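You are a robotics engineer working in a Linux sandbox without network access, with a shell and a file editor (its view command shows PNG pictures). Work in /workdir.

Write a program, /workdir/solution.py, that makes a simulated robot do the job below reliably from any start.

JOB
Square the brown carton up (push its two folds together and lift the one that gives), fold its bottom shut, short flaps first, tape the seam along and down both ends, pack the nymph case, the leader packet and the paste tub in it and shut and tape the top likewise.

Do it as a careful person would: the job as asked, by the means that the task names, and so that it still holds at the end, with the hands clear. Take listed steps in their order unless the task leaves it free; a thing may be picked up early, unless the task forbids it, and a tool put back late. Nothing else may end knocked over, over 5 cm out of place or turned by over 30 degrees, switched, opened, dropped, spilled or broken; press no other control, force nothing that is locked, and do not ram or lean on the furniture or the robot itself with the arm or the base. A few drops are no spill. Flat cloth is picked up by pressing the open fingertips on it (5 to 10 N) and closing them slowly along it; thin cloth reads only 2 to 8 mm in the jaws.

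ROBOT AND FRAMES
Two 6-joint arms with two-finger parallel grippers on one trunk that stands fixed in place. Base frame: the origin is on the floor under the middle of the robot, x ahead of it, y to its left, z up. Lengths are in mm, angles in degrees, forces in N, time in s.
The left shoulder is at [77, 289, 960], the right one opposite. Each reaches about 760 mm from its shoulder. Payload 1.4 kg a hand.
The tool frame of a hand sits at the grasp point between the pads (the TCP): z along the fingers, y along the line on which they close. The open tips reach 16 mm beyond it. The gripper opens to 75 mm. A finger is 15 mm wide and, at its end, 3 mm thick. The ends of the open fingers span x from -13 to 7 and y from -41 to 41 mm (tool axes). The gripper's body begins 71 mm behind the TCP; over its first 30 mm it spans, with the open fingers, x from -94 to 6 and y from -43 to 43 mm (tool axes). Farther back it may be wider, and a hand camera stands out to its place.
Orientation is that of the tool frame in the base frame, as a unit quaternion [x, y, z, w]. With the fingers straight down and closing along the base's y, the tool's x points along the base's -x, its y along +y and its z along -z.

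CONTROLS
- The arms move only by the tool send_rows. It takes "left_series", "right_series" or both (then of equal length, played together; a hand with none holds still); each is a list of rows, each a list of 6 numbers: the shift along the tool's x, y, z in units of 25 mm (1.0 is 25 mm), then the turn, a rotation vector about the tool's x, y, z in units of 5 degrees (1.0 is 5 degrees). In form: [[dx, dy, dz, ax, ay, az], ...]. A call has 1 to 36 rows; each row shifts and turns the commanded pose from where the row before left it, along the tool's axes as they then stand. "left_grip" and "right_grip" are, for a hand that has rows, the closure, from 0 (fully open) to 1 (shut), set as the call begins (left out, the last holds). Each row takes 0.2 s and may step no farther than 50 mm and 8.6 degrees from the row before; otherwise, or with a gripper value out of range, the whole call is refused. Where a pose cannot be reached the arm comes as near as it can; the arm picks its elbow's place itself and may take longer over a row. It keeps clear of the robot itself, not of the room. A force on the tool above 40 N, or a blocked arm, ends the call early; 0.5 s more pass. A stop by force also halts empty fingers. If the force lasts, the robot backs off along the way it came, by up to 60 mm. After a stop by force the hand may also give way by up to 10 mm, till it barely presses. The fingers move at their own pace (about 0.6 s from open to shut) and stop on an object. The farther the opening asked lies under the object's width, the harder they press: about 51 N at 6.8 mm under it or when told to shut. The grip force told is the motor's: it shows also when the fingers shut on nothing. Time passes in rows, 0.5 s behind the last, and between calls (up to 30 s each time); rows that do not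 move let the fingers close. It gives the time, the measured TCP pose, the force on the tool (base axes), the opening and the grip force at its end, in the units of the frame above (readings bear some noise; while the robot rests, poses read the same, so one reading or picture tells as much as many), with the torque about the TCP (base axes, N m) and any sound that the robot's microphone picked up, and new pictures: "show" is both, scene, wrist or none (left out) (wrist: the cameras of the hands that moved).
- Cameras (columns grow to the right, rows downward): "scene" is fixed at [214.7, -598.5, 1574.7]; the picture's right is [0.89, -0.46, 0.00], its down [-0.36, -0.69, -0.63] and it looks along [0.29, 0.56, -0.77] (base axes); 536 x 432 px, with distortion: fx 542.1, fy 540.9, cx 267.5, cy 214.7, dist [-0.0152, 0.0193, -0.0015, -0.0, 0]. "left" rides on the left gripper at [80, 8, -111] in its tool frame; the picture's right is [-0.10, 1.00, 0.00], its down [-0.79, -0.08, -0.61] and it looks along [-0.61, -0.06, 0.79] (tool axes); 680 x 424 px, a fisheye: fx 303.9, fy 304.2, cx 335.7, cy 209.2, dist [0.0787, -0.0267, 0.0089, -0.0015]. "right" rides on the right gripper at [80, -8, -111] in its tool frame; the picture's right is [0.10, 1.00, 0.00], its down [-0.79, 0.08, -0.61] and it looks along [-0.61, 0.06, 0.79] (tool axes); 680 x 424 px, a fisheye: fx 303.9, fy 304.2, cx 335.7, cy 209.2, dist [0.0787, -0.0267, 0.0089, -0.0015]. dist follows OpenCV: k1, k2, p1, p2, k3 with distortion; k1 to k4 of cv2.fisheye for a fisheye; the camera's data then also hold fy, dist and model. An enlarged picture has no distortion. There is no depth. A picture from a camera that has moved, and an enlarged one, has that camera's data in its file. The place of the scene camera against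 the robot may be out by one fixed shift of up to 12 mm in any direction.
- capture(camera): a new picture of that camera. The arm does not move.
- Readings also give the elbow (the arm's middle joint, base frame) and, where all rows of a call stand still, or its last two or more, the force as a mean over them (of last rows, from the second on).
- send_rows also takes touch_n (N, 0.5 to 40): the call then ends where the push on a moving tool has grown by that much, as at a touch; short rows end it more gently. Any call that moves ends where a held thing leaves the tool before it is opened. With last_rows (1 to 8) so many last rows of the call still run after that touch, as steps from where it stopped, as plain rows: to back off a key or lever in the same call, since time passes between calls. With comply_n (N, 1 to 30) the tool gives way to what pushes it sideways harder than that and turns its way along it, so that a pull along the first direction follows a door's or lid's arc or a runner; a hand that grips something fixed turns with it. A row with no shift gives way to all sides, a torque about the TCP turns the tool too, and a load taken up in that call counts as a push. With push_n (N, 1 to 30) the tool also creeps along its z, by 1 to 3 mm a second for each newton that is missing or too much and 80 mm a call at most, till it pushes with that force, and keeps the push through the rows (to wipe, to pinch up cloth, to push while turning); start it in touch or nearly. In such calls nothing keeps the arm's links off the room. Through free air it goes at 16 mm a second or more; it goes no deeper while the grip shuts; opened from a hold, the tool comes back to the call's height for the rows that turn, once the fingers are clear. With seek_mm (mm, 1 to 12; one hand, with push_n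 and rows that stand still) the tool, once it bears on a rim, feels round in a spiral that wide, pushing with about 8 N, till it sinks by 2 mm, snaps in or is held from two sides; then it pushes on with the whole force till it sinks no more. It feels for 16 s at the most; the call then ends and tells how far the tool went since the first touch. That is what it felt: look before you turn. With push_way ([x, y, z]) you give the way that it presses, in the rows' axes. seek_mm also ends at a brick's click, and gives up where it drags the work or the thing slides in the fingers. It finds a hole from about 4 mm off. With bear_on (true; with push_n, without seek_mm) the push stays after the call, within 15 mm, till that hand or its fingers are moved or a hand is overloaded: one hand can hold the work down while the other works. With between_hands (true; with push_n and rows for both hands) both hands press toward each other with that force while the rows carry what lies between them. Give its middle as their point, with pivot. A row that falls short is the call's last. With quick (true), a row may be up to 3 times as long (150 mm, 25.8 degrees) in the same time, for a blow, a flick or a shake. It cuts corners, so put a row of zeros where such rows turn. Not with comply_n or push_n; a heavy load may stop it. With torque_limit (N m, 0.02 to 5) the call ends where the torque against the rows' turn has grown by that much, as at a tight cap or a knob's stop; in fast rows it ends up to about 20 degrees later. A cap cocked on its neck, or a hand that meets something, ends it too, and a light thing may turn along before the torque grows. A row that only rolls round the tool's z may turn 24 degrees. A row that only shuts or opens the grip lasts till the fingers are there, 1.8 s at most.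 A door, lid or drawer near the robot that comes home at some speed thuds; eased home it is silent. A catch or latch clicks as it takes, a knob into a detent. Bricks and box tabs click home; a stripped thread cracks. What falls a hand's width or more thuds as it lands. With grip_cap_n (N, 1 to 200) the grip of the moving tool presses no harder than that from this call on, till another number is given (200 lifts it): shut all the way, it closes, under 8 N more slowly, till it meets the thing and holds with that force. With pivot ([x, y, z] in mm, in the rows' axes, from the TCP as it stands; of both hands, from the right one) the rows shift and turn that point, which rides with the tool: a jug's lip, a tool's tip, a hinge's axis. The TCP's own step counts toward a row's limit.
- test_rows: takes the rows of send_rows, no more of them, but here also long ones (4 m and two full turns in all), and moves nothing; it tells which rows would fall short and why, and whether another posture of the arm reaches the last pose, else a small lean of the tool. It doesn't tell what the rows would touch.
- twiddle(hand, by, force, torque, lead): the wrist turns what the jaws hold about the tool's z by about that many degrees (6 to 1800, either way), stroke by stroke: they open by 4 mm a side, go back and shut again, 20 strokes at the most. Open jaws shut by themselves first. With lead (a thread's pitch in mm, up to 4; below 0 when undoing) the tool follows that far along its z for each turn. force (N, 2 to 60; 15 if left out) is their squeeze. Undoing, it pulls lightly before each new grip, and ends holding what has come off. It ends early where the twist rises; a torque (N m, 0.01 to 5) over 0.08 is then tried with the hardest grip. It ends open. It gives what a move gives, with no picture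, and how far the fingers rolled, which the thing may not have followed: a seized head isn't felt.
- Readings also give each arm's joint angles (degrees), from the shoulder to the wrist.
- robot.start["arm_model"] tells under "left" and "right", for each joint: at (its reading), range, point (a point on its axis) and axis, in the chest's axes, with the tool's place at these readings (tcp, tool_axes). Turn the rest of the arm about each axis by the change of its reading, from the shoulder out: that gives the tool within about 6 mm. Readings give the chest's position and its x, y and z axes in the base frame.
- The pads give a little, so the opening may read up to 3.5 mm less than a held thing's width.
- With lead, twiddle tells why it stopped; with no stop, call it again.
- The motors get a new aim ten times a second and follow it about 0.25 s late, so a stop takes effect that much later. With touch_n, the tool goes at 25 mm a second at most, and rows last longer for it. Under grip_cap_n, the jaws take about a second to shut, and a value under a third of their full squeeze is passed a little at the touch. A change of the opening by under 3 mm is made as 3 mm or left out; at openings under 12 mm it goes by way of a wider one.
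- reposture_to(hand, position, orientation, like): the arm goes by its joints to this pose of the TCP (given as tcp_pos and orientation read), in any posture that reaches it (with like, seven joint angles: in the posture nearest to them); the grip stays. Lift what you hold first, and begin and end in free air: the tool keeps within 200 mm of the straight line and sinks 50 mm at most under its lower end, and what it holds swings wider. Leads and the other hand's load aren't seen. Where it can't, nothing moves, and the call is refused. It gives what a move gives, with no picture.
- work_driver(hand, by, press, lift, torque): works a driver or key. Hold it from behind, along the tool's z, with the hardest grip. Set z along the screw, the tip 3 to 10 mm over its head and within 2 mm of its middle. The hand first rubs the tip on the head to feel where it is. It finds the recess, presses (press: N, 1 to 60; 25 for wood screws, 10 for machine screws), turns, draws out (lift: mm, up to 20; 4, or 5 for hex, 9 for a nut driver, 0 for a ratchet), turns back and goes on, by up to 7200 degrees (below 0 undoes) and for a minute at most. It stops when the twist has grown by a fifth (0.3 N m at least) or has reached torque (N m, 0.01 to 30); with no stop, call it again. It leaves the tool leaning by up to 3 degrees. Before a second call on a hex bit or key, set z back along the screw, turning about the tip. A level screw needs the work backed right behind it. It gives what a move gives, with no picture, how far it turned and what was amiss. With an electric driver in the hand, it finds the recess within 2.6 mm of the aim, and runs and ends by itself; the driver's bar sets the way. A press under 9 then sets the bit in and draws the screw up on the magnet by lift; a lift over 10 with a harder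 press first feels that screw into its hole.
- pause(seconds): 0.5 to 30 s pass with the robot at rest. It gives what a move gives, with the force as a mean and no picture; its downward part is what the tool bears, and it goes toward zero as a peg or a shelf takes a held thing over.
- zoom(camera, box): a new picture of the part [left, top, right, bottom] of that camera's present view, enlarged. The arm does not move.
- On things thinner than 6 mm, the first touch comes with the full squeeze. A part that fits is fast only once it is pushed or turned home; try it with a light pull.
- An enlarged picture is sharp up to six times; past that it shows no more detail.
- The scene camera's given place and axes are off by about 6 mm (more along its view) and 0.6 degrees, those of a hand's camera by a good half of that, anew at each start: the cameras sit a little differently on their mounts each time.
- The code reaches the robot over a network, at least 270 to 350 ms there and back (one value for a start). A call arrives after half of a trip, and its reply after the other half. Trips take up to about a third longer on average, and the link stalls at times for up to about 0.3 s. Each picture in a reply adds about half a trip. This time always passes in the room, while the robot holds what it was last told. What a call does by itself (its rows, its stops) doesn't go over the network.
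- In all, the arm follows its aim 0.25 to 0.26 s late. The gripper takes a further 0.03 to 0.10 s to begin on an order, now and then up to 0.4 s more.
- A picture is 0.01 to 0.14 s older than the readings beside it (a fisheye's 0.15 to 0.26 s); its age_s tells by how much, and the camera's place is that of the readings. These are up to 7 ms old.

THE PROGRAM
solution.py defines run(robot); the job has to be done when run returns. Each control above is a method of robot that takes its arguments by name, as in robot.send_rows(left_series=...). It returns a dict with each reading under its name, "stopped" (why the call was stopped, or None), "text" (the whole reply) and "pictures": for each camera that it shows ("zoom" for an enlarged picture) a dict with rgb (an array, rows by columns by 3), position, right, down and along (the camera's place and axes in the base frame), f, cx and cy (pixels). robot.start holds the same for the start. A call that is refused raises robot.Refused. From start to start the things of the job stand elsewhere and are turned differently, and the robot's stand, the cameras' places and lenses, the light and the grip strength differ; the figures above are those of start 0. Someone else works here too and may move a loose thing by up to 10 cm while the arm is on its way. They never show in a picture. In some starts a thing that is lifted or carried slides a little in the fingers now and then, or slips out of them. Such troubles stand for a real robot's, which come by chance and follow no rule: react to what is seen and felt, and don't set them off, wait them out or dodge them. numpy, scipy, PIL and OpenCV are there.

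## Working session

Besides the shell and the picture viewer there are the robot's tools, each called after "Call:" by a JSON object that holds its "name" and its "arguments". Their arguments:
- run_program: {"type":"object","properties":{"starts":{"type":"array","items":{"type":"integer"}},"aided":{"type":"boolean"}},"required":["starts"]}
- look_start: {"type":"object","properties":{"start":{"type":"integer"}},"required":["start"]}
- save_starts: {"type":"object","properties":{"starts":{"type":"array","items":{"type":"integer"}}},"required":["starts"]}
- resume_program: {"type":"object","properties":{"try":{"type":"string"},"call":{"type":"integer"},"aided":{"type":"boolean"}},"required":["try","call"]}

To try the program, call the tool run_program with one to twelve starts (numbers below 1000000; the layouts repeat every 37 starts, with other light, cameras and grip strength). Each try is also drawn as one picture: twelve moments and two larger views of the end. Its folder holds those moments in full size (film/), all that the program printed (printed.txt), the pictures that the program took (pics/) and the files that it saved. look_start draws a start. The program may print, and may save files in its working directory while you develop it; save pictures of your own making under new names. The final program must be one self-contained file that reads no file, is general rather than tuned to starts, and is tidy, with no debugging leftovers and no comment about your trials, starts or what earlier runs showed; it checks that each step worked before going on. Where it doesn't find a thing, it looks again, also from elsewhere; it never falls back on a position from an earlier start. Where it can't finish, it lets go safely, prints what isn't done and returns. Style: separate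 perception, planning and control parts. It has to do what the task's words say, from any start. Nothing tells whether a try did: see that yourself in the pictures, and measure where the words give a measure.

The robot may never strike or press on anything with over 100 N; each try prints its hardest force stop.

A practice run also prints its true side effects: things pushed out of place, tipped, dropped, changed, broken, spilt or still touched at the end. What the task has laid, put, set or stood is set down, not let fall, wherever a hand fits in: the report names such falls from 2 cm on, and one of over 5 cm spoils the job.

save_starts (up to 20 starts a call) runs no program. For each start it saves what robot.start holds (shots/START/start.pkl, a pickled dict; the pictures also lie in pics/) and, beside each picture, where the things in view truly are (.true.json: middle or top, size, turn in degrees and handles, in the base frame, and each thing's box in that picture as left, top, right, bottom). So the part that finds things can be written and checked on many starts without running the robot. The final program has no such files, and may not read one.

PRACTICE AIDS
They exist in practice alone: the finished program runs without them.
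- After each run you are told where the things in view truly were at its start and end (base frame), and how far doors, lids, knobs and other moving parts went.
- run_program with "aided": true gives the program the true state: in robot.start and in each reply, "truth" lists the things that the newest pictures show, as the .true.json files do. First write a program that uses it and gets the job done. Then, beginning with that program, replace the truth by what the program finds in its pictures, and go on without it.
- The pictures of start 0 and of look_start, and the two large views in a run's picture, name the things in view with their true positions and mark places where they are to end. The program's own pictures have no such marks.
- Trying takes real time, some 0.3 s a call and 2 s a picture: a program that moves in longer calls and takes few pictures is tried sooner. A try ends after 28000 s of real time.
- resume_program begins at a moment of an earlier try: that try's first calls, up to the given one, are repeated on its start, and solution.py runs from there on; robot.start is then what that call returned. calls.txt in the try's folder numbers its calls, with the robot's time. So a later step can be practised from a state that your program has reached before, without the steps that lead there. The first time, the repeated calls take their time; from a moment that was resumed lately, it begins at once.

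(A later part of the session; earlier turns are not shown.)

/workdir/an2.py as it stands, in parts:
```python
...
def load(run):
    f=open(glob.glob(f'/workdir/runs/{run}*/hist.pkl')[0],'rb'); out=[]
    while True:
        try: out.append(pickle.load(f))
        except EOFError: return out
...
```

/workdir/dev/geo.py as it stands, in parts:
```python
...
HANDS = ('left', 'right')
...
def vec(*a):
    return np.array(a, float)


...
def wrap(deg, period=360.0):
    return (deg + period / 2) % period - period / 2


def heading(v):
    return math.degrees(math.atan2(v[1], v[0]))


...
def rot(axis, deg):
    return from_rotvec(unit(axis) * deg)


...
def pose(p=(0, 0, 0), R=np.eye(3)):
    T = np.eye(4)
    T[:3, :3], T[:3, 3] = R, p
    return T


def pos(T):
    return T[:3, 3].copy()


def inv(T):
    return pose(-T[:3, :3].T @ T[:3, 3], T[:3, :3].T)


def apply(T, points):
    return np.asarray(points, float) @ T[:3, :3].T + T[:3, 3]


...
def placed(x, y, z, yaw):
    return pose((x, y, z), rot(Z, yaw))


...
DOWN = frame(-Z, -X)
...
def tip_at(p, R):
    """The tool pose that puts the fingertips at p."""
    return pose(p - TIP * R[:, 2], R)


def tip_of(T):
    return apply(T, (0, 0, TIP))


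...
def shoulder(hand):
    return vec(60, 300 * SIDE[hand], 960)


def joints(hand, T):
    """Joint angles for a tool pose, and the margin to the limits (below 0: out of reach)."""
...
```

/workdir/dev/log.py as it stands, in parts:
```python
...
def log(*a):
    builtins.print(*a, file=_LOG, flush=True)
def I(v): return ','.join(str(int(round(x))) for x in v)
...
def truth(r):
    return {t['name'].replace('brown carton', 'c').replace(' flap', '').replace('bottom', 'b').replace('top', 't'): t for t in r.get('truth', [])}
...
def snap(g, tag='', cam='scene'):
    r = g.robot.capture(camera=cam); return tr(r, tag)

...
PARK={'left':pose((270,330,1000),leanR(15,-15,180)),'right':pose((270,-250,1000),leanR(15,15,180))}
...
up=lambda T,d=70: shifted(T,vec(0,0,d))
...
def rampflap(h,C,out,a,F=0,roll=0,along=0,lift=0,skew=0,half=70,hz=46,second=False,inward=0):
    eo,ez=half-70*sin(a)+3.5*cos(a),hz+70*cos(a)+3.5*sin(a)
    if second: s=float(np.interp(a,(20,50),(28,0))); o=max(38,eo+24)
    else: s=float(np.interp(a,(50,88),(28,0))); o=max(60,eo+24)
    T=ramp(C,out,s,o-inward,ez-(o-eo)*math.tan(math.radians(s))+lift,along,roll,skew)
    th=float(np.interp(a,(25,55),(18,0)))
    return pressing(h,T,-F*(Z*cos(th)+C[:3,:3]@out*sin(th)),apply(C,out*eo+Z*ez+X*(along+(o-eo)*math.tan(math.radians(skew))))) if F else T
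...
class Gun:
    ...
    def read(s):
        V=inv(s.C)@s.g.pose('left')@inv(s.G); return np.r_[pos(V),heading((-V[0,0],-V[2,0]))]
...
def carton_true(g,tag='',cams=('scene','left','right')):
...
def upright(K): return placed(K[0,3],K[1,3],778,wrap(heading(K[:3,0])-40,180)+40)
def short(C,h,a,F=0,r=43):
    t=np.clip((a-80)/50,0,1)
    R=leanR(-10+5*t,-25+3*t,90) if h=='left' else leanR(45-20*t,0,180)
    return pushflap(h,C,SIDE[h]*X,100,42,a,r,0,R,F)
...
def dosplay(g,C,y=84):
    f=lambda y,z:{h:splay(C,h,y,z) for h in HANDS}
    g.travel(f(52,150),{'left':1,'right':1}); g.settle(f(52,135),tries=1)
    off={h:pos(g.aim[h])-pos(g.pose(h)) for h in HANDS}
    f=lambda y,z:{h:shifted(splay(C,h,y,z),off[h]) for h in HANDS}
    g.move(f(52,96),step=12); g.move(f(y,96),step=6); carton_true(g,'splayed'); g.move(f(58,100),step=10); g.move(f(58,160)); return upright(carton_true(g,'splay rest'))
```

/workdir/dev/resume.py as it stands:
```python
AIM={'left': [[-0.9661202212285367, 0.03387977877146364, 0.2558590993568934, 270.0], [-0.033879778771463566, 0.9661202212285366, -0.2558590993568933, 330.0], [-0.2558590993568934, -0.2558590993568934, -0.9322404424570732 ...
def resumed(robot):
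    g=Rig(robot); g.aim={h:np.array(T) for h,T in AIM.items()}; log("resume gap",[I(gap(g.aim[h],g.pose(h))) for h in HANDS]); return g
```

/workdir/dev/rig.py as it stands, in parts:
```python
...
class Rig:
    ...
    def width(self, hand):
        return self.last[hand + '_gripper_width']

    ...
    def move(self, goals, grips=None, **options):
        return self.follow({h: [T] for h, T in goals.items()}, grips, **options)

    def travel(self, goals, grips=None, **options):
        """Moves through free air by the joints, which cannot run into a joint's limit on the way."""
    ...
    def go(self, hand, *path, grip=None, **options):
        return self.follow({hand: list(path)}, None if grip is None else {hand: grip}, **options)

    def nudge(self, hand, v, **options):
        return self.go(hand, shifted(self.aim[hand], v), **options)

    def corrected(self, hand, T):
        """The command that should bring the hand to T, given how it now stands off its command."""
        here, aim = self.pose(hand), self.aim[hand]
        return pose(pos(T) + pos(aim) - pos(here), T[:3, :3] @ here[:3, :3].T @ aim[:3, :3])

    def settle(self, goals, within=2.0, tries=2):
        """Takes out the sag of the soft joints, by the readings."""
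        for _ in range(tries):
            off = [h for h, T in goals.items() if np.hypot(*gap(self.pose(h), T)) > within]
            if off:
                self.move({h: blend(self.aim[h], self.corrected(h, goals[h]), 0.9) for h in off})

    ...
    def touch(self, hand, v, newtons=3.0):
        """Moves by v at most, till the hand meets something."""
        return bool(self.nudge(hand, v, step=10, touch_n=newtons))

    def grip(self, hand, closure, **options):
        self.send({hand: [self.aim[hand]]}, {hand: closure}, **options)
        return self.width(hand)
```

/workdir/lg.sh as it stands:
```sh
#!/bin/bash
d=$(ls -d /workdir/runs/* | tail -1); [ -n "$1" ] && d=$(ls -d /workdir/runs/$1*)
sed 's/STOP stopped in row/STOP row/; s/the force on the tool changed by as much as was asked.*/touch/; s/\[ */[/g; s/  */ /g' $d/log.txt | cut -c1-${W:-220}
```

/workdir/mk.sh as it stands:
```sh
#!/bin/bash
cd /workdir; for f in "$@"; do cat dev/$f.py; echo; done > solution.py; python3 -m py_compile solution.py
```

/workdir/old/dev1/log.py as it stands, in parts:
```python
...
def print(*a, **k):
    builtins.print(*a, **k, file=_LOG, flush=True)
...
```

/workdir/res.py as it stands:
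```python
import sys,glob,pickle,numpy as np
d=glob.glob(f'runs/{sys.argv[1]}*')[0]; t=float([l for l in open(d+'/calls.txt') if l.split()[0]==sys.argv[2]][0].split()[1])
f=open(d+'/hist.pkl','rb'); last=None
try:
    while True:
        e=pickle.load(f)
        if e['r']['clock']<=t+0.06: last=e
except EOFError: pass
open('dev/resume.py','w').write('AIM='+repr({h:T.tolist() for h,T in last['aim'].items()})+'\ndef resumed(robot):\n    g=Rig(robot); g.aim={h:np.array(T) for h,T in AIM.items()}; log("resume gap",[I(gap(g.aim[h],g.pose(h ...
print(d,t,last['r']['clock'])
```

```bash
cd /workdir
cat > dev/x.py <<'E'
def run(robot):
    g=resumed(robot); h='right'
    C=upright(carton_true(g,'up'))
    g.move({k:up(short(C,k,55),70) for k in HANDS})
    f=lambda a,F=0,lift=0,inw=0: rampflap(h,C,-Y,a,F,-35,0,lift,inward=inw)
    g.travel({'left':PARK['left'],h:f(0,0,35,-12)})
    g.settle({h:f(0,0,22,-12)},tries=1)
    for a,F in ((5,3),(12,6),(20,8),(30,10),(45,10),(60,10),(75,10),(90,10)):
        if g.go(h,f(a,F,0,5),step=8): return
        carton_true(g,a)
    robot.pause(seconds=5)
    g.go(h,f(70),f(45),f(45,0,40),f(0,0,60))
    C=upright(carton_true(g,'up'))
    f=lambda a,F=0,lift=0,inw=0: rampflap(h,C,Y,a,F,35,30,lift,second=True,inward=inw)
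    g.travel({h:f(0,0,60)})
    g.settle({h:f(0,0,22,-12)},tries=1)
    for a,F in ((5,3),(12,6),(20,8),(30,10),(45,10),(60,12),(75,14),(90,15)):
        if g.go(h,f(a,F,0,5 if a<40 else 0),step=8): return
        carton_true(g,a)
E
n=$(tail -1 runs/051*/calls.txt | cut -d' ' -f1); echo $n; python3 res.py 051 $n; ./mk.sh geo log rig resume x
```

```text
397
runs/051_start20 661.4 639.8
```

Call:
{"name": "resume_program", "arguments": {"try": "051_start20", "call": 397, "aided": true}}

```text
start 20: the program ran to its end; ended at 679 s after 15 calls; force stops 1, the hardest at 41 N; side effects: swap carton back top is still touched; picture: runs/052_start20/film.png
truly, at the start (base frame, mm): brown carton middle [435.0, 180.0, 732.0], turned -90.0 degrees; nymph case middle [571.0, -183.0, 743.0], turned -118.0 degrees; brown carton inside top [395.0, 180.0, 803.0], turned -90.0 degrees; leader packet middle [448.0, -245.0, 744.0], turned -86.0 degrees; paste tub middle [355.0, -228.0, 746.0], turned 38.0 degrees; spool nut middle [460.0, -555.0, 775.0], turned -90.0 degrees; reel spool middle [460.0, -555.0, 759.0], turned -130.0 degrees; reel frame middle [466.0, -555.0, 754.0], turned -90.0 degrees; scrap tray middle [460.0, -355.0, 741.0], turned -87.0 degrees; brown carton front bottom flap middle [354.0, 180.0, 732.0], turned to 0.0 degrees (shut 90.0, open 0.0); brown carton left bottom flap middle [358.0, 210.0, 738.0], turned to 0.0 degrees (shut 90.0, open 0.0); brown carton back bottom flap middle [354.0, 40.0, 741.0], turned to 0.0 degrees (shut 90.0, open 0.0); brown carton right bottom flap middle [358.0, 10.0, 734.0], turned to -0.0 degrees (shut 90.0, open 0.0); brown carton left wall middle [435.0, 210.0, 738.0], turned to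 2.0 degrees (shut 90.0, open 0.0); brown carton back wall middle [435.0, 40.0, 741.0], turned to 178.0 degrees (shut 90.0, open 0.0); brown carton right wall middle [435.0, 10.0, 734.0], turned to 2.0 degrees (shut 90.0, open 0.0)
truly, at the end (base frame, mm): brown carton middle [351.0, 78.0, 778.0], turned 42.0 degrees; nymph case middle [571.0, -183.0, 743.0], turned -118.0 degrees; leader packet middle [448.0, -245.0, 744.0], turned -86.0 degrees; paste tub middle [355.0, -228.0, 746.0], turned 38.0 degrees; brown carton back top flap middle [443.0, -27.0, 858.0], turned to 5.7 degrees (shut 90.0, open 0.0); brown carton left top flap middle [349.0, -21.0, 824.0], turned to 82.5 degrees (shut 90.0, open 0.0); brown carton back wall middle [446.0, -30.0, 777.0], turned to 89.1 degrees (shut 90.0, open 0.0); brown carton right top flap middle [447.0, 69.0, 826.0], turned to 79.7 degrees (shut 90.0, open 0.0); brown carton left wall middle [323.0, -44.0, 777.0], turned to 90.9 degrees (shut 90.0, open 0.0); brown carton front top flap middle [350.0, 79.0, 859.0], turned to -1.4 degrees (shut 90.0, open 0.0); brown carton back bottom flap middle [422.0, -3.0, 732.0], turned to 90.0 degrees (shut 90.0, open 0.0); brown carton left bottom flap middle [350.0, -21.0, 736.0], turned to 89.8 degrees (shut 90.0, open 0.0); brown carton right wall middle [474.0, 92.0, 777.0], turned to 90.9 degrees (shut 90.0, open 0.0); brown carton front bottom flap middle [375.0, 52.0, 732.0], turned to 90.1 degrees (shut 90.0, open 0.0); carton leaflet middle [699.0, 110.0, 863.0], turned -90.0 degrees; red tape gun middle [462.0, 413.0, 759.0], turned -63.0 degrees
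truly, parts that move: brown carton front bottom flap turns from 90 (shut) to 0 (open) degrees: 0 at the start, 0 to 90.1 on the way, 90.1 at the end; brown carton left bottom flap turns from 90 (shut) to 0 (open) degrees: 0 at the start, 0 to 90 on the way, 89.8 at the end; brown carton back bottom flap turns from 90 (shut) to 0 (open) degrees: 0 at the start, 0 to 90 on the way, 90 at the end; brown carton right bottom flap turns from 90 (shut) to 0 (open) degrees: -0 at the start, -0 to 91.4 on the way, 91.1 at the end; brown carton left wall turns from 90 (shut) to 0 (open) degrees: 2 at the start, 2 to 91 on the way, 90.9 at the end; brown carton back wall turns from 90 (shut) to 0 (open) degrees: 178 at the start, 89 to 178 on the way, 89.1 at the end; brown carton right wall turns from 90 (shut) to 0 (open) degrees: 2 at the start, 2 to 91 on the way, 90.9 at the end; brown carton left top flap turns from 90 (shut) to 0 (open) degrees: 1.1 at the start, 1.1 to 137.3 on the way, 82.5 at the end
```

```bash
cd /workdir; W=135 ./lg.sh | sed 's/ ytilt.* w / w /; s/ b .* t / t /; s/ r-\?[0-9]*,-\?[0-9]*,-\?[0-9]* / /g; s/ w0 m[0-9]*//g' | paste -s -d' ' | sed 's/ #/\n#/g' | cut -c1-140
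```

```text
resume gap ['7,1', '4,0']  K up 398,24,777 ydir 132 w 91 t 83/80/-1/-1
#1 t663 l 453,78,928 d5,2,-8 F1,0,-1 r 343,-29,939 d6,1,6 F0,0,-1 
#2 t667 l 272,335,993 d2,5,-7 F2,0,0 r 466,-69,936 d0,0,5 F0,0,0 
#3 t668 r 464,-73,920 d-3,-4,5 F0,-1,2 
#4 t670 r 446,-58,898 d2,-6,9 F-1,-1,7   K 5 398,24,778 ydir 132 w 91 t 82/80/-1/-0
#5 t672 r 441,-53,897 d9,-6,16 F0,-3,9   K 12 398,24,777 ydir 132 w 91 t 82/80/-1/4
#6 t674 r 436,-47,895 d14,-7,21 F-3,-5,13   K 20 398,24,777 ydir 132 w 91 t 82/80/-1/10
#7 t676 r 430,-42,893 d20,-8,27 F-3,-5,18   K 30 398,24,777 ydir 132 w 91 t 83/80/-1/16
#8 t678 r 430,-46,886 d19,-8,36 F-11,-6,31   K 45 398,24,778 ydir 132 w 91 t 83/80/-1/17
#9 t679 r 440,-53,902 d0,0,0 F-3,-3,9 stopped in row 2 (right hand): the force on the tool passed its limit at 41 N (the 
```

```bash
cd /workdir
cat layouts.py | head -30; cat > /tmp/t.py <<'E'
exec(open('/workdir/dev/geo.py').read())
import json,glob
def things(i):
    T={}
    for f in glob.glob(f'/workdir/shots/{i}/pics/*.true.json'):
        d=json.load(open(f))
        for t in (d if isinstance(d,list) else d.get('things',d)): T[t['name']]=t
    return T
for i in range(37):
    T=things(i); s=f"{i:2d} "
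    l=T.get('carton leaflet'); t=T.get('scrap tray'); gn=T.get('red tape gun')
    d=vec(*l['centre'][:2])-(699,110) if l else vec(*t['centre'][:2])-(460,-355) if t else vec(*gn['centre'][:2])-(454,415)
    s+=f"d{d[0]:.0f},{d[1]:.0f}".ljust(11)
    c=T['brown carton'] if 'brown carton' in T else None
    s+=(f"c{c['centre'][0]:.0f},{c['centre'][1]:.0f},{c['yaw']:.0f}" if c else '').ljust(15)
    for n in ('nymph case','leader packet','paste tub'):
        if n not in T: s+=' ?'.ljust(24); continue
        p=vec(*T[n]['centre']); yaw=T[n]['yaw']; best=None
        az=heading(p-shoulder('right'))
        for cost,lean,side in sorted((abs(l)+3*abs(sd),l,sd) for l in range(-60,61,5) for sd in range(-25,26,5)):
            ys=(yaw,yaw+180) if n!='paste tub' else (az,)
            if max(joints('right',tip_at(p+Z*k,rot(Z,y)@rot(X,side)@rot(Y,lean)@DOWN))[1] for y in ys for k in (30,))>6: best=(lean,side); break
        s+=f"{p[0]:.0f},{p[1]:.0f},{wrap(yaw-az,180):.0f} {'' if best==(0,0) else best}".replace(', ',',').ljust(24)
    print(s)
E
python3 /tmp/t.py
```

```text
import json,glob,numpy as np
def layout(s):
    T={}
    for f in sorted(glob.glob(f'/workdir/shots/{s}/pics/*.true.json')):
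        for t in json.load(open(f))['things']: T.setdefault(t['name'],t)
    return T
if __name__=='__main__':
  for s in range(37):
    T=layout(s)
    def f(n):
        if n not in T: return '       -      '
        t=T[n]; return '%4d,%4d,%4d'%(t['centre'][0],t['centre'][1],t.get('yaw',0))
    print('%2d'%s,'|'.join(f(n) for n in ('brown carton','red tape gun','nymph case','leader packet','paste tub','scrap tray','carton leaflet')))
 0 d100,-100                 622,-329,36 (-20,0)     481,-345,39             418,-247,-35            
 1 d50,0      c502,208,-94   491,-242,1              419,-133,60             541,-152,-73 (-10,0)    
 2 d0,-50     c435,130,-90   590,-235,79 (5,0)       450,-216,70             334,-270,39             
 3 d-68,125   c372,325,-79   582,-89,65 (0,5)        324,-5,-36              255,-86,6               
 4 d-50,0     c385,180,-90   525,-198,-79            388,-249,15             273,-220,27             
 5 d50,0      c465,113,-76   674,-245,65 (10,15)     564,-214,-48 (-10,0)    338,-233,-44            
 6 d50,100    c491,254,-121  537,-120,82             392,-150,36             579,73,64 (-40,0)       
 7 d-50,50                   559,-158,-38 (-10,0)    422,-140,1              310,-161,-9             Traceback (most recent call last):
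  File "/tmp/t.py", line 12, in <module>
    d=vec(*l['centre'][:2])-(699,110) if l else vec(*t['centre'][:2])-(460,-355) if t else vec(*gn['centre'][:2])-(454,415)
                                                                                                ~~^^^^^^^^^^
TypeError: 'NoneType' object is not subscriptable
```

```bash
cd /workdir; sed -i "s/else vec(\*gn\['centre'\]\[:2\])-(454,415)/else vec(*gn['centre'][:2])-(454,415) if gn else vec(999,999)/; s/    s+=f\"d{d\[0\]/    if i<7 and i!=3: continue\n    s+=(f\"g{gn['centre'][0]:.0f},{gn['centre'][1]:.0f},{gn['yaw']:.0f}\" if gn else '').ljust(14)+f\"d{d[0]/" /tmp/t.py; python3 /tmp/t.py | sed 's/  */ /g'
```

```text
 3 g422,532,2 d-68,125 c372,325,-79 582,-89,65 (0,5) 324,-5,-36 255,-86,6 
 7 g376,464,4 d-50,50 559,-158,-38 (-10,0) 422,-140,1 310,-161,-9 
 8 d999,999 421,-62,57 382,-199,80 514,-43,-11 (-10,0) 
 9 d0,0 596,-183,-83 (0,-5) 492,-209,-44 303,-208,86 
10 g454,415,0 d0,0 603,-208,-37 (-20,0) 381,-120,79 294,-128,14 
11 d50,100 c390,297,-80 524,7,61 (15,0) 388,-159,36 369,-15,65 
12 g506,401,0 d-26,-12 c407,189,-79 347,-264,-7 440,-130,-62 287,-144,86 
13 g557,429,-3 d-18,-36 c416,159,-113 320,-122,6 552,-203,-75 322,-240,-47 
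14 g467,383,-11 d0,-50 c427,113,-83 611,-216,81 (0,-10) 507,-206,4 393,-212,55 
15 d50,50 559,-139,-1 (-10,0) 442,-168,-7 422,-41,77 
16 d999,999 c435,180,-90 541,-203,77 449,-127,-47 350,-242,49 
17 d0,-50 c389,40,87 508,-248,-80 371,-201,53 310,-293,4 
18 g536,331,4 d0,-100 c380,105,-86 532,-246,41 309,-317,-73 360,-214,-64 
19 g554,365,0 d100,-50 c535,130,-90 444,-172,62 559,-257,79 560,-153,-82 (-10,0) 
20 d0,0 c435,180,-90 571,-183,49 (-10,0) 448,-245,86 355,-228,24 
21 d999,999 c431,277,-80 686,-155,-33 (-45,0) 506,-136,-59 448,11,-87 (-5,0) 
22 d999,999 711,-124,-84 None 546,-87,30 (-15,0) 410,-60,25 
23 d-50,50 c370,237,-100 349,-96,-61 498,-118,87 239,-94,56 
24 d50,50 c485,230,-90 506,-148,67 334,-43,43 403,-85,61 
25 d0,0 605,-185,-22 (-20,0) 456,-186,57 334,-205,75 
26 d-9,-5 c416,115,-83 660,-217,58 (-50,0) 418,-204,62 337,-246,20 
27 g423,398,-2 d-31,-17 601,-276,-7 (-15,0) 323,-280,-9 276,-178,-40 
28 d0,50 c406,268,-98 614,-108,-22 (-25,0) 477,-77,41 321,-198,64 
29 d-4,-39 c457,123,-110 619,-238,56 (-25,0) 348,-236,1 327,-136,56 
30 d0,50 c408,226,-102 622,-141,-36 (-30,0) 410,-138,-89 302,-34,57 
31 d999,999 c472,224,-97 737,-190,25 (-55,0) 566,-130,2 (-15,0) 610,-4,6 (-35,0) 
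32 d0,50 661,-189,-22 (-35,0) 516,-173,2 396,-75,17 
33 d100,50 c546,252,-99 676,-117,6 (-40,0) 494,-115,71 417,-92,84 
34 d999,999 c517,253,-88 733,-157,68 None 545,-88,38 (-15,0) 456,-47,74 
35 d999,999 c456,203,-78 584,-111,-55 (-25,0) 456,-172,10 592,-225,-7 (-15,0) 
36 d999,999 711,-206,-52 (-60,5) 480,-164,-80 412,-42,-50 
```

```bash
cd /workdir; cat >> dev/log.py <<'E'
def item_true(g,n,cams=('scene','right')):
    for cam in cams:
        t=truth(g.robot.capture(camera=cam)).get(n)
        if t: log('  item',n,I(t['centre']),t['yaw'],'tilt',t['tilt']); return placed(*t['centre'],t['yaw']),t['size']
    log('  no',n); return None,None
E
cat > dev/x.py <<'E'
def run(robot):
    g=resumed(robot); h='right'
    C=upright(carton_true(g,'up')); C=dosplay(g,C); g.travel(PARK)
    A,size=item_true(g,'nymph case')
    R=rot(Z,13)@rot(Y,-40)@DOWN
    P=tip_at(vec(*pos(A)[:2],756),R)
    g.travel({h:up(P,50)}); g.settle({h:up(P,15)},tries=1); g.touch(h,-Z*30,4); g.nudge(h,vec(-45,0,0),step=8); item_true(g,'nymph case')
    g.nudge(h,Z*60)
    for n,off,ty,flip,floor in (('nymph case',27,35,1,-44),('leader packet',6,-34,-1,-17),('paste tub',0,43,1,-17)):
        A,size=item_true(g,n)
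        if n=='paste tub': A=placed(*pos(A),10)
        Ts=[A@pose(R=rot(Z,a))@tip_at(vec(-off,0,size[2]/2-13),rot(Y,-l)@DOWN) for l in (0,5) for a in (0,180)]
        T=max(Ts,key=lambda T:min(8,joints(h,up(T,40))[1])); log(joints(h,T))
        g.travel({h:up(T,50)},{h:0}); g.settle({h:up(T,30)}); g.go(h,g.corrected(h,T),step=12); log(g.grip(h,1,grip_cap_n=20)); g.nudge(h,Z*40,step=15)
        f=lambda y,z: C@tip_at(vec(0,y,z),rot(Z,-90*flip)@DOWN)
        top=f(ty*0.6,150); log(joints(h,top),joints(h,f(ty,0)))
        g.go(h,pose((420,-150,top[2,3]),g.aim[h][:3,:3])); g.travel({h:top}); g.settle({h:top}); snap(g,'over',h)
        g.go(h,g.corrected(h,f(ty*0.8,90)),g.corrected(h,f(ty,60)),step=15); g.settle({h:f(ty,40)})
        g.touch(h,Z*(floor+size[2]-13-40-5),4); log('tips',apply(inv(C),tip_of(g.pose(h)))); item_true(g,n,('right',))
        g.grip(h,1-(g.width(h)+9)/75); item_true(g,n,('right',)); g.nudge(h,Z*150,step=20); C=upright(carton_true(g,'packed',('right','scene'))); A,_=item_true(g,n,('right',))
        if A is not None: log('  in carton',apply(inv(C),pos(A)))
        g.go(h,pose((420,-150,top[2,3]),g.aim[h][:3,:3]))
E
python3 res.py 049 361; ./mk.sh geo log rig resume x; python3 - <<'E'
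exec(open('/workdir/dev/geo.py').read())
for x in (350,400,470):
  C=placed(x,30,778,41)
  f=lambda y,z,flip: C@tip_at(vec(0,y,z),rot(Z,-90*flip)@DOWN)
  print(x,[int(joints('right',f(y,z,fl))[1]) for y,fl in ((35,1),(-34,-1)) for z in (150,0)], C[:3,:3].T@f(0,0,1)[:3,0])
E
```

```text
runs/049_start20 569.6 569.4
350 [7, 21, 6, 36] [-2.31772885e-16  1.00000000e+00  0.00000000e+00]
400 [-2, 25, -3, 30] [-2.31772885e-16  1.00000000e+00  0.00000000e+00]
470 [-37, 4, -37, 4] [-2.31772885e-16  1.00000000e+00  0.00000000e+00]
```

```bash
cd /workdir; ls
```

```text
__pycache__
an1.py
an2.py
an3.py
clear.py
dev
hs.py
k1.py
k10.py
k11.py
k12.py
k2.py
k3.py
k4.py
k5.py
k6.py
k7.py
k8.py
k9.py
kin_test.py
kin_test2.py
layouts.py
lg.sh
mk.sh
montage.py
old
ortho.py
pics
res.py
runs
shots
sl.sh
solution.py
start0
tab.py
tab2.py
view
```

```bash
cd /workdir; cat dev/geo.py; cat dev/rig.py
```

```text
import math

import cv2
import numpy as np
from scipy.optimize import least_squares
from scipy.spatial.transform import Rotation

# ---------------------------------------------------------------- geometry
# Poses are 4 x 4 matrices; lengths are in mm and angles in degrees.

X, Y, Z = np.eye(3)
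HANDS = ('left', 'right')
SIDE = {'left': 1.0, 'right': -1.0}


def vec(*a):
    return np.array(a, float)


def unit(v):
    return np.asarray(v, float) / np.linalg.norm(v)


def sin(deg):
    return math.sin(math.radians(deg))


def cos(deg):
    return math.cos(math.radians(deg))


def wrap(deg, period=360.0):
    return (deg + period / 2) % period - period / 2


def heading(v):
    return math.degrees(math.atan2(v[1], v[0]))


def from_rotvec(v):
    return Rotation.from_rotvec(np.radians(v)).as_matrix()


def rotvec(R):
    return np.degrees(Rotation.from_matrix(R[:3, :3]).as_rotvec())


def rot(axis, deg):
    return from_rotvec(unit(axis) * deg)


def frame(z, x):
    """The orientation with this z axis whose x axis lies nearest to the given one."""
    z = unit(z)
    x = unit(x - z * (x @ z))
    return np.column_stack([x, np.cross(z, x), z])


def pose(p=(0, 0, 0), R=np.eye(3)):
    T = np.eye(4)
    T[:3, :3], T[:3, 3] = R, p
    return T


def pos(T):
    return T[:3, 3].copy()


def inv(T):
    return pose(-T[:3, :3].T @ T[:3, 3], T[:3, :3].T)


def apply(T, points):
    return np.asarray(points, float) @ T[:3, :3].T + T[:3, 3]


def shifted(T, v):
    return pose(pos(T) + v, T[:3, :3])


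def placed(x, y, z, yaw):
    return pose((x, y, z), rot(Z, yaw))


def blend(A, B, t):
    turn = rotvec(A[:3, :3].T @ B[:3, :3])
    return pose(pos(A) + t * (pos(B) - pos(A)), A[:3, :3] @ from_rotvec(t * turn))


def gap(A, B):
    """Distance and angle between two poses."""
    return np.linalg.norm(pos(A) - pos(B)), np.linalg.norm(rotvec(A[:3, :3].T @ B[:3, :3]))


DOWN = frame(-Z, -X)
TIP = 16.0


def tip_at(p, R):
    """The tool pose that puts the fingertips at p."""
    return pose(p - TIP * R[:, 2], R)


def tip_of(T):
    return apply(T, (0, 0, TIP))


# ---------------------------------------------------------------- arm model

LIMITS = np.array([[-148, 173], [-88, 118], [2, 175], [-88, 88], [2, 178], [-118, 118]], float)
STIFFNESS = vec(300, 250, 250, 13, 13, 7)        # N m per radian
UPPER_ARM, FOREARM = 264.0, math.hypot(245, 60)
WRIST = vec(-44.0, 0, -166.3)                    # in the tool frame


def shoulder(hand):
    return vec(60, 300 * SIDE[hand], 960)


def joints(hand, T):
    """Joint angles for a tool pose, and the margin to the limits (below 0: out of reach)."""
    s = SIDE[hand]
    w = apply(T, WRIST) - shoulder(hand)
    azimuth = heading(w)
    R = rot(Z, -azimuth) @ T[:3, :3]
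    yaw = math.degrees(math.asin(np.clip(R[1, 2], -1, 1)))
    pitch = wrap(math.degrees(math.atan2(-R[2, 2], R[0, 2])) - 90) + 90
    r = math.hypot(w[0], w[1]) - 20 - 74 * cos(pitch)
    h = w[2] + 74 * sin(pitch)
    d, a, b = math.hypot(r, h), UPPER_ARM, FOREARM
    elbow = math.acos(np.clip((a * a + b * b - d * d) / (2 * a * b), -1, 1))
    lift = math.atan2(h, r) + math.acos(np.clip((a * a + d * d - b * b) / (2 * a * d), -1, 1))
    q2 = 90 - math.degrees(lift)
    q3 = 180 - math.degrees(elbow - math.atan2(60, 245))
    roll = heading((rot(Y, pitch) @ rot(Z, yaw) @ frame(X, -Z)).T @ R[:, 0])
    q = vec(-s * azimuth, q2, q3, pitch - q2 - q3 + 90, 90 + s * yaw, -s * roll)
    return q, min(np.min(q - LIMITS[:, 0]), np.min(LIMITS[:, 1] - q), a + b - d)


def forward(hand, q):
    """Tool pose for these joint angles, and the joints' centres from shoulder to wrist."""
    s = SIDE[hand]
    R = rot(Z, -s * q[0])
    points = [shoulder(hand) + R @ vec(20, 0, 0)]
    for angle, link in ((q[1], (0, 0, 264)), (q[2] - 90, (245, 0, 60)), (q[3], (74, 0, 0))):
        R = R @ rot(Y, angle)
        points.append(points[-1] + R @ vec(*link))
    R = R @ rot(Z, s * (q[4] - 90)) @ rot(X, -s * q[5]) @ frame(X, -Z)
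    return pose(points[-1] - R @ WRIST, R), points


def loaded(hand, T, pushes):
    """The command with which the soft arm stands at T while it exerts these (force, point) pairs."""
    q, _ = joints(hand, T)
    here = forward(hand, q)[0]
    torque = np.zeros(6)
    for i in range(6):
        moved = forward(hand, q + 0.01 * np.eye(6)[i])[0]
        for force, at in pushes:
            point = apply(inv(T), at)
            torque[i] += (apply(moved, point) - apply(here, point)) @ force / 1000 / math.radians(0.01)
    return forward(hand, q + np.degrees(torque / STIFFNESS))[0] @ inv(here) @ T


def pressing(hand, T, force, at=None):
    return loaded(hand, T, [(force, tip_of(T) if at is None else at)])
# ---------------------------------------------------------------- control: moving the arms

class Rig:
    """Moves the arms along paths of absolute poses and keeps track of what they were told."""

    def __init__(self, robot):
        self.robot = robot
        self.last = robot.start
        self.aim = {h: self.pose(h) for h in HANDS}
        self.lead = {h: np.zeros(6) for h in HANDS}

    def pose(self, hand):
        R = Rotation.from_quat(self.last[hand + '_orientation']).as_matrix()
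        return pose(self.last[hand + '_tcp_pos'], R)

    def force(self, hand):
        return vec(*self.last[hand + '_force'])

    def width(self, hand):
        return self.last[hand + '_gripper_width']

    def send(self, paths, grips=None, **options):
        """Plays one row for each pose; returns why it stopped, if it did."""
        args = {h + '_grip': float(g) for h, g in (grips or {}).items()}
        for hand, path in paths.items():
            steps = [inv(A) @ B for A, B in zip([self.aim[hand]] + path, path)]
            args[hand + '_series'] = [np.r_[pos(S) / 25, rotvec(S) / 5].tolist() for S in steps]
        lag = {h: pos(self.pose(h)) - pos(self.aim[h]) for h in paths}
        self.last = self.robot.send_rows(**args, **options)
        stopped = self.last['stopped'] or next((k for k in self.last if 'out of reach' in k), None)
        for hand, path in paths.items():
            if 'is now the measured one' in (stopped or ''):
                self.aim[hand] = self.pose(hand)
            elif stopped:
                path = [self.aim[hand]] + path
                fine = [blend(A, B, t) for A, B in zip(path, path[1:]) for t in np.linspace(0, 1, 11)]
                here = shifted(self.pose(hand), -lag[hand])
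                self.aim[hand] = min(fine, key=lambda T: np.hypot(*gap(T, here)))
            else:
                self.aim[hand] = path[-1]
        trace(self, paths)  #DEV
        return stopped

    def follow(self, paths, grips=None, step=35.0, turn=8.0, **options):
        """Moves the hands together through their lists of poses."""
        rows = {h: [] for h in paths}
        before = {h: self.aim[h] for h in paths}
        for k in range(max(map(len, paths.values()))):
            goal = {h: path[min(k, len(path) - 1)] for h, path in paths.items()}
            gaps = [gap(before[h], goal[h]) for h in paths]
            n = max(1, math.ceil(max(max(d / step, a / turn) for d, a in gaps)))
            for h in paths:
                rows[h] += [blend(before[h], goal[h], (i + 1) / n) for i in range(n)]
            before = goal
        count = len(next(iter(rows.values())))
        show = options.pop('show', 'none')
        for i in range(0, count, 36):
            part = {h: r[i:i + 36] for h, r in rows.items()}
            stopped = self.send(part, grips, show=show if i + 36 >= count else 'none', **options)
            if stopped:
                return stopped
        return None

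    def move(self, goals, grips=None, **options):
        return self.follow({h: [T] for h, T in goals.items()}, grips, **options)

    def travel(self, goals, grips=None, **options):
        """Moves through free air by the joints, which cannot run into a joint's limit on the way."""
        paths = {}
        for hand, T in goals.items():
            a, b = joints(hand, self.aim[hand])[0], joints(hand, T)[0]
            paths[hand] = [forward(hand, a + t * (b - a))[0] for t in np.linspace(0, 1, 9)[1:-1]]
            low = min(self.aim[hand][2, 3], T[2, 3])
            paths[hand] = [shifted(P, Z * max(0.0, low - P[2, 3])) for P in paths[hand]] + [T]
        return self.follow(paths, grips, **options)

    def go(self, hand, *path, grip=None, **options):
        return self.follow({hand: list(path)}, None if grip is None else {hand: grip}, **options)

    def nudge(self, hand, v, **options):
        return self.go(hand, shifted(self.aim[hand], v), **options)

    def corrected(self, hand, T):
        """The command that should bring the hand to T, given how it now stands off its command."""
        here, aim = self.pose(hand), self.aim[hand]
        return pose(pos(T) + pos(aim) - pos(here), T[:3, :3] @ here[:3, :3].T @ aim[:3, :3])

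    def settle(self, goals, within=2.0, tries=2):
        """Takes out the sag of the soft joints, by the readings."""
        for _ in range(tries):
            off = [h for h, T in goals.items() if np.hypot(*gap(self.pose(h), T)) > within]
            if off:
                self.move({h: blend(self.aim[h], self.corrected(h, goals[h]), 0.9) for h in off})

    def track(self, paths, gain=0.8, effort=1.0, step=15.0, most_n=18.0):
        """Goes through the poses call by call; each command leads by what the load has cost so far."""
        most = effort * vec(1.0, 2.5, 2.5, 12, 10, 8)
        for k in range(max(map(len, paths.values()))):
            aims = {}
            for h, path in paths.items():
                goal = path[min(k, len(path) - 1)]
                lead = joints(h, self.aim[h])[0] - joints(h, self.pose(h))[0]
                self.lead[h] += gain * (np.clip(lead, -most, most) - self.lead[h])
                aims[h] = forward(h, joints(h, goal)[0] + self.lead[h])[0]
            stopped = self.move(aims, step=step)
            if stopped or max(np.linalg.norm(self.force(h)) for h in paths) > most_n:
                return stopped or 'too hard'
        return None

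    def touch(self, hand, v, newtons=3.0):
        """Moves by v at most, till the hand meets something."""
        return bool(self.nudge(hand, v, step=10, touch_n=newtons))

    def grip(self, hand, closure, **options):
        self.send({hand: [self.aim[hand]]}, {hand: closure}, **options)
        return self.width(hand)
```

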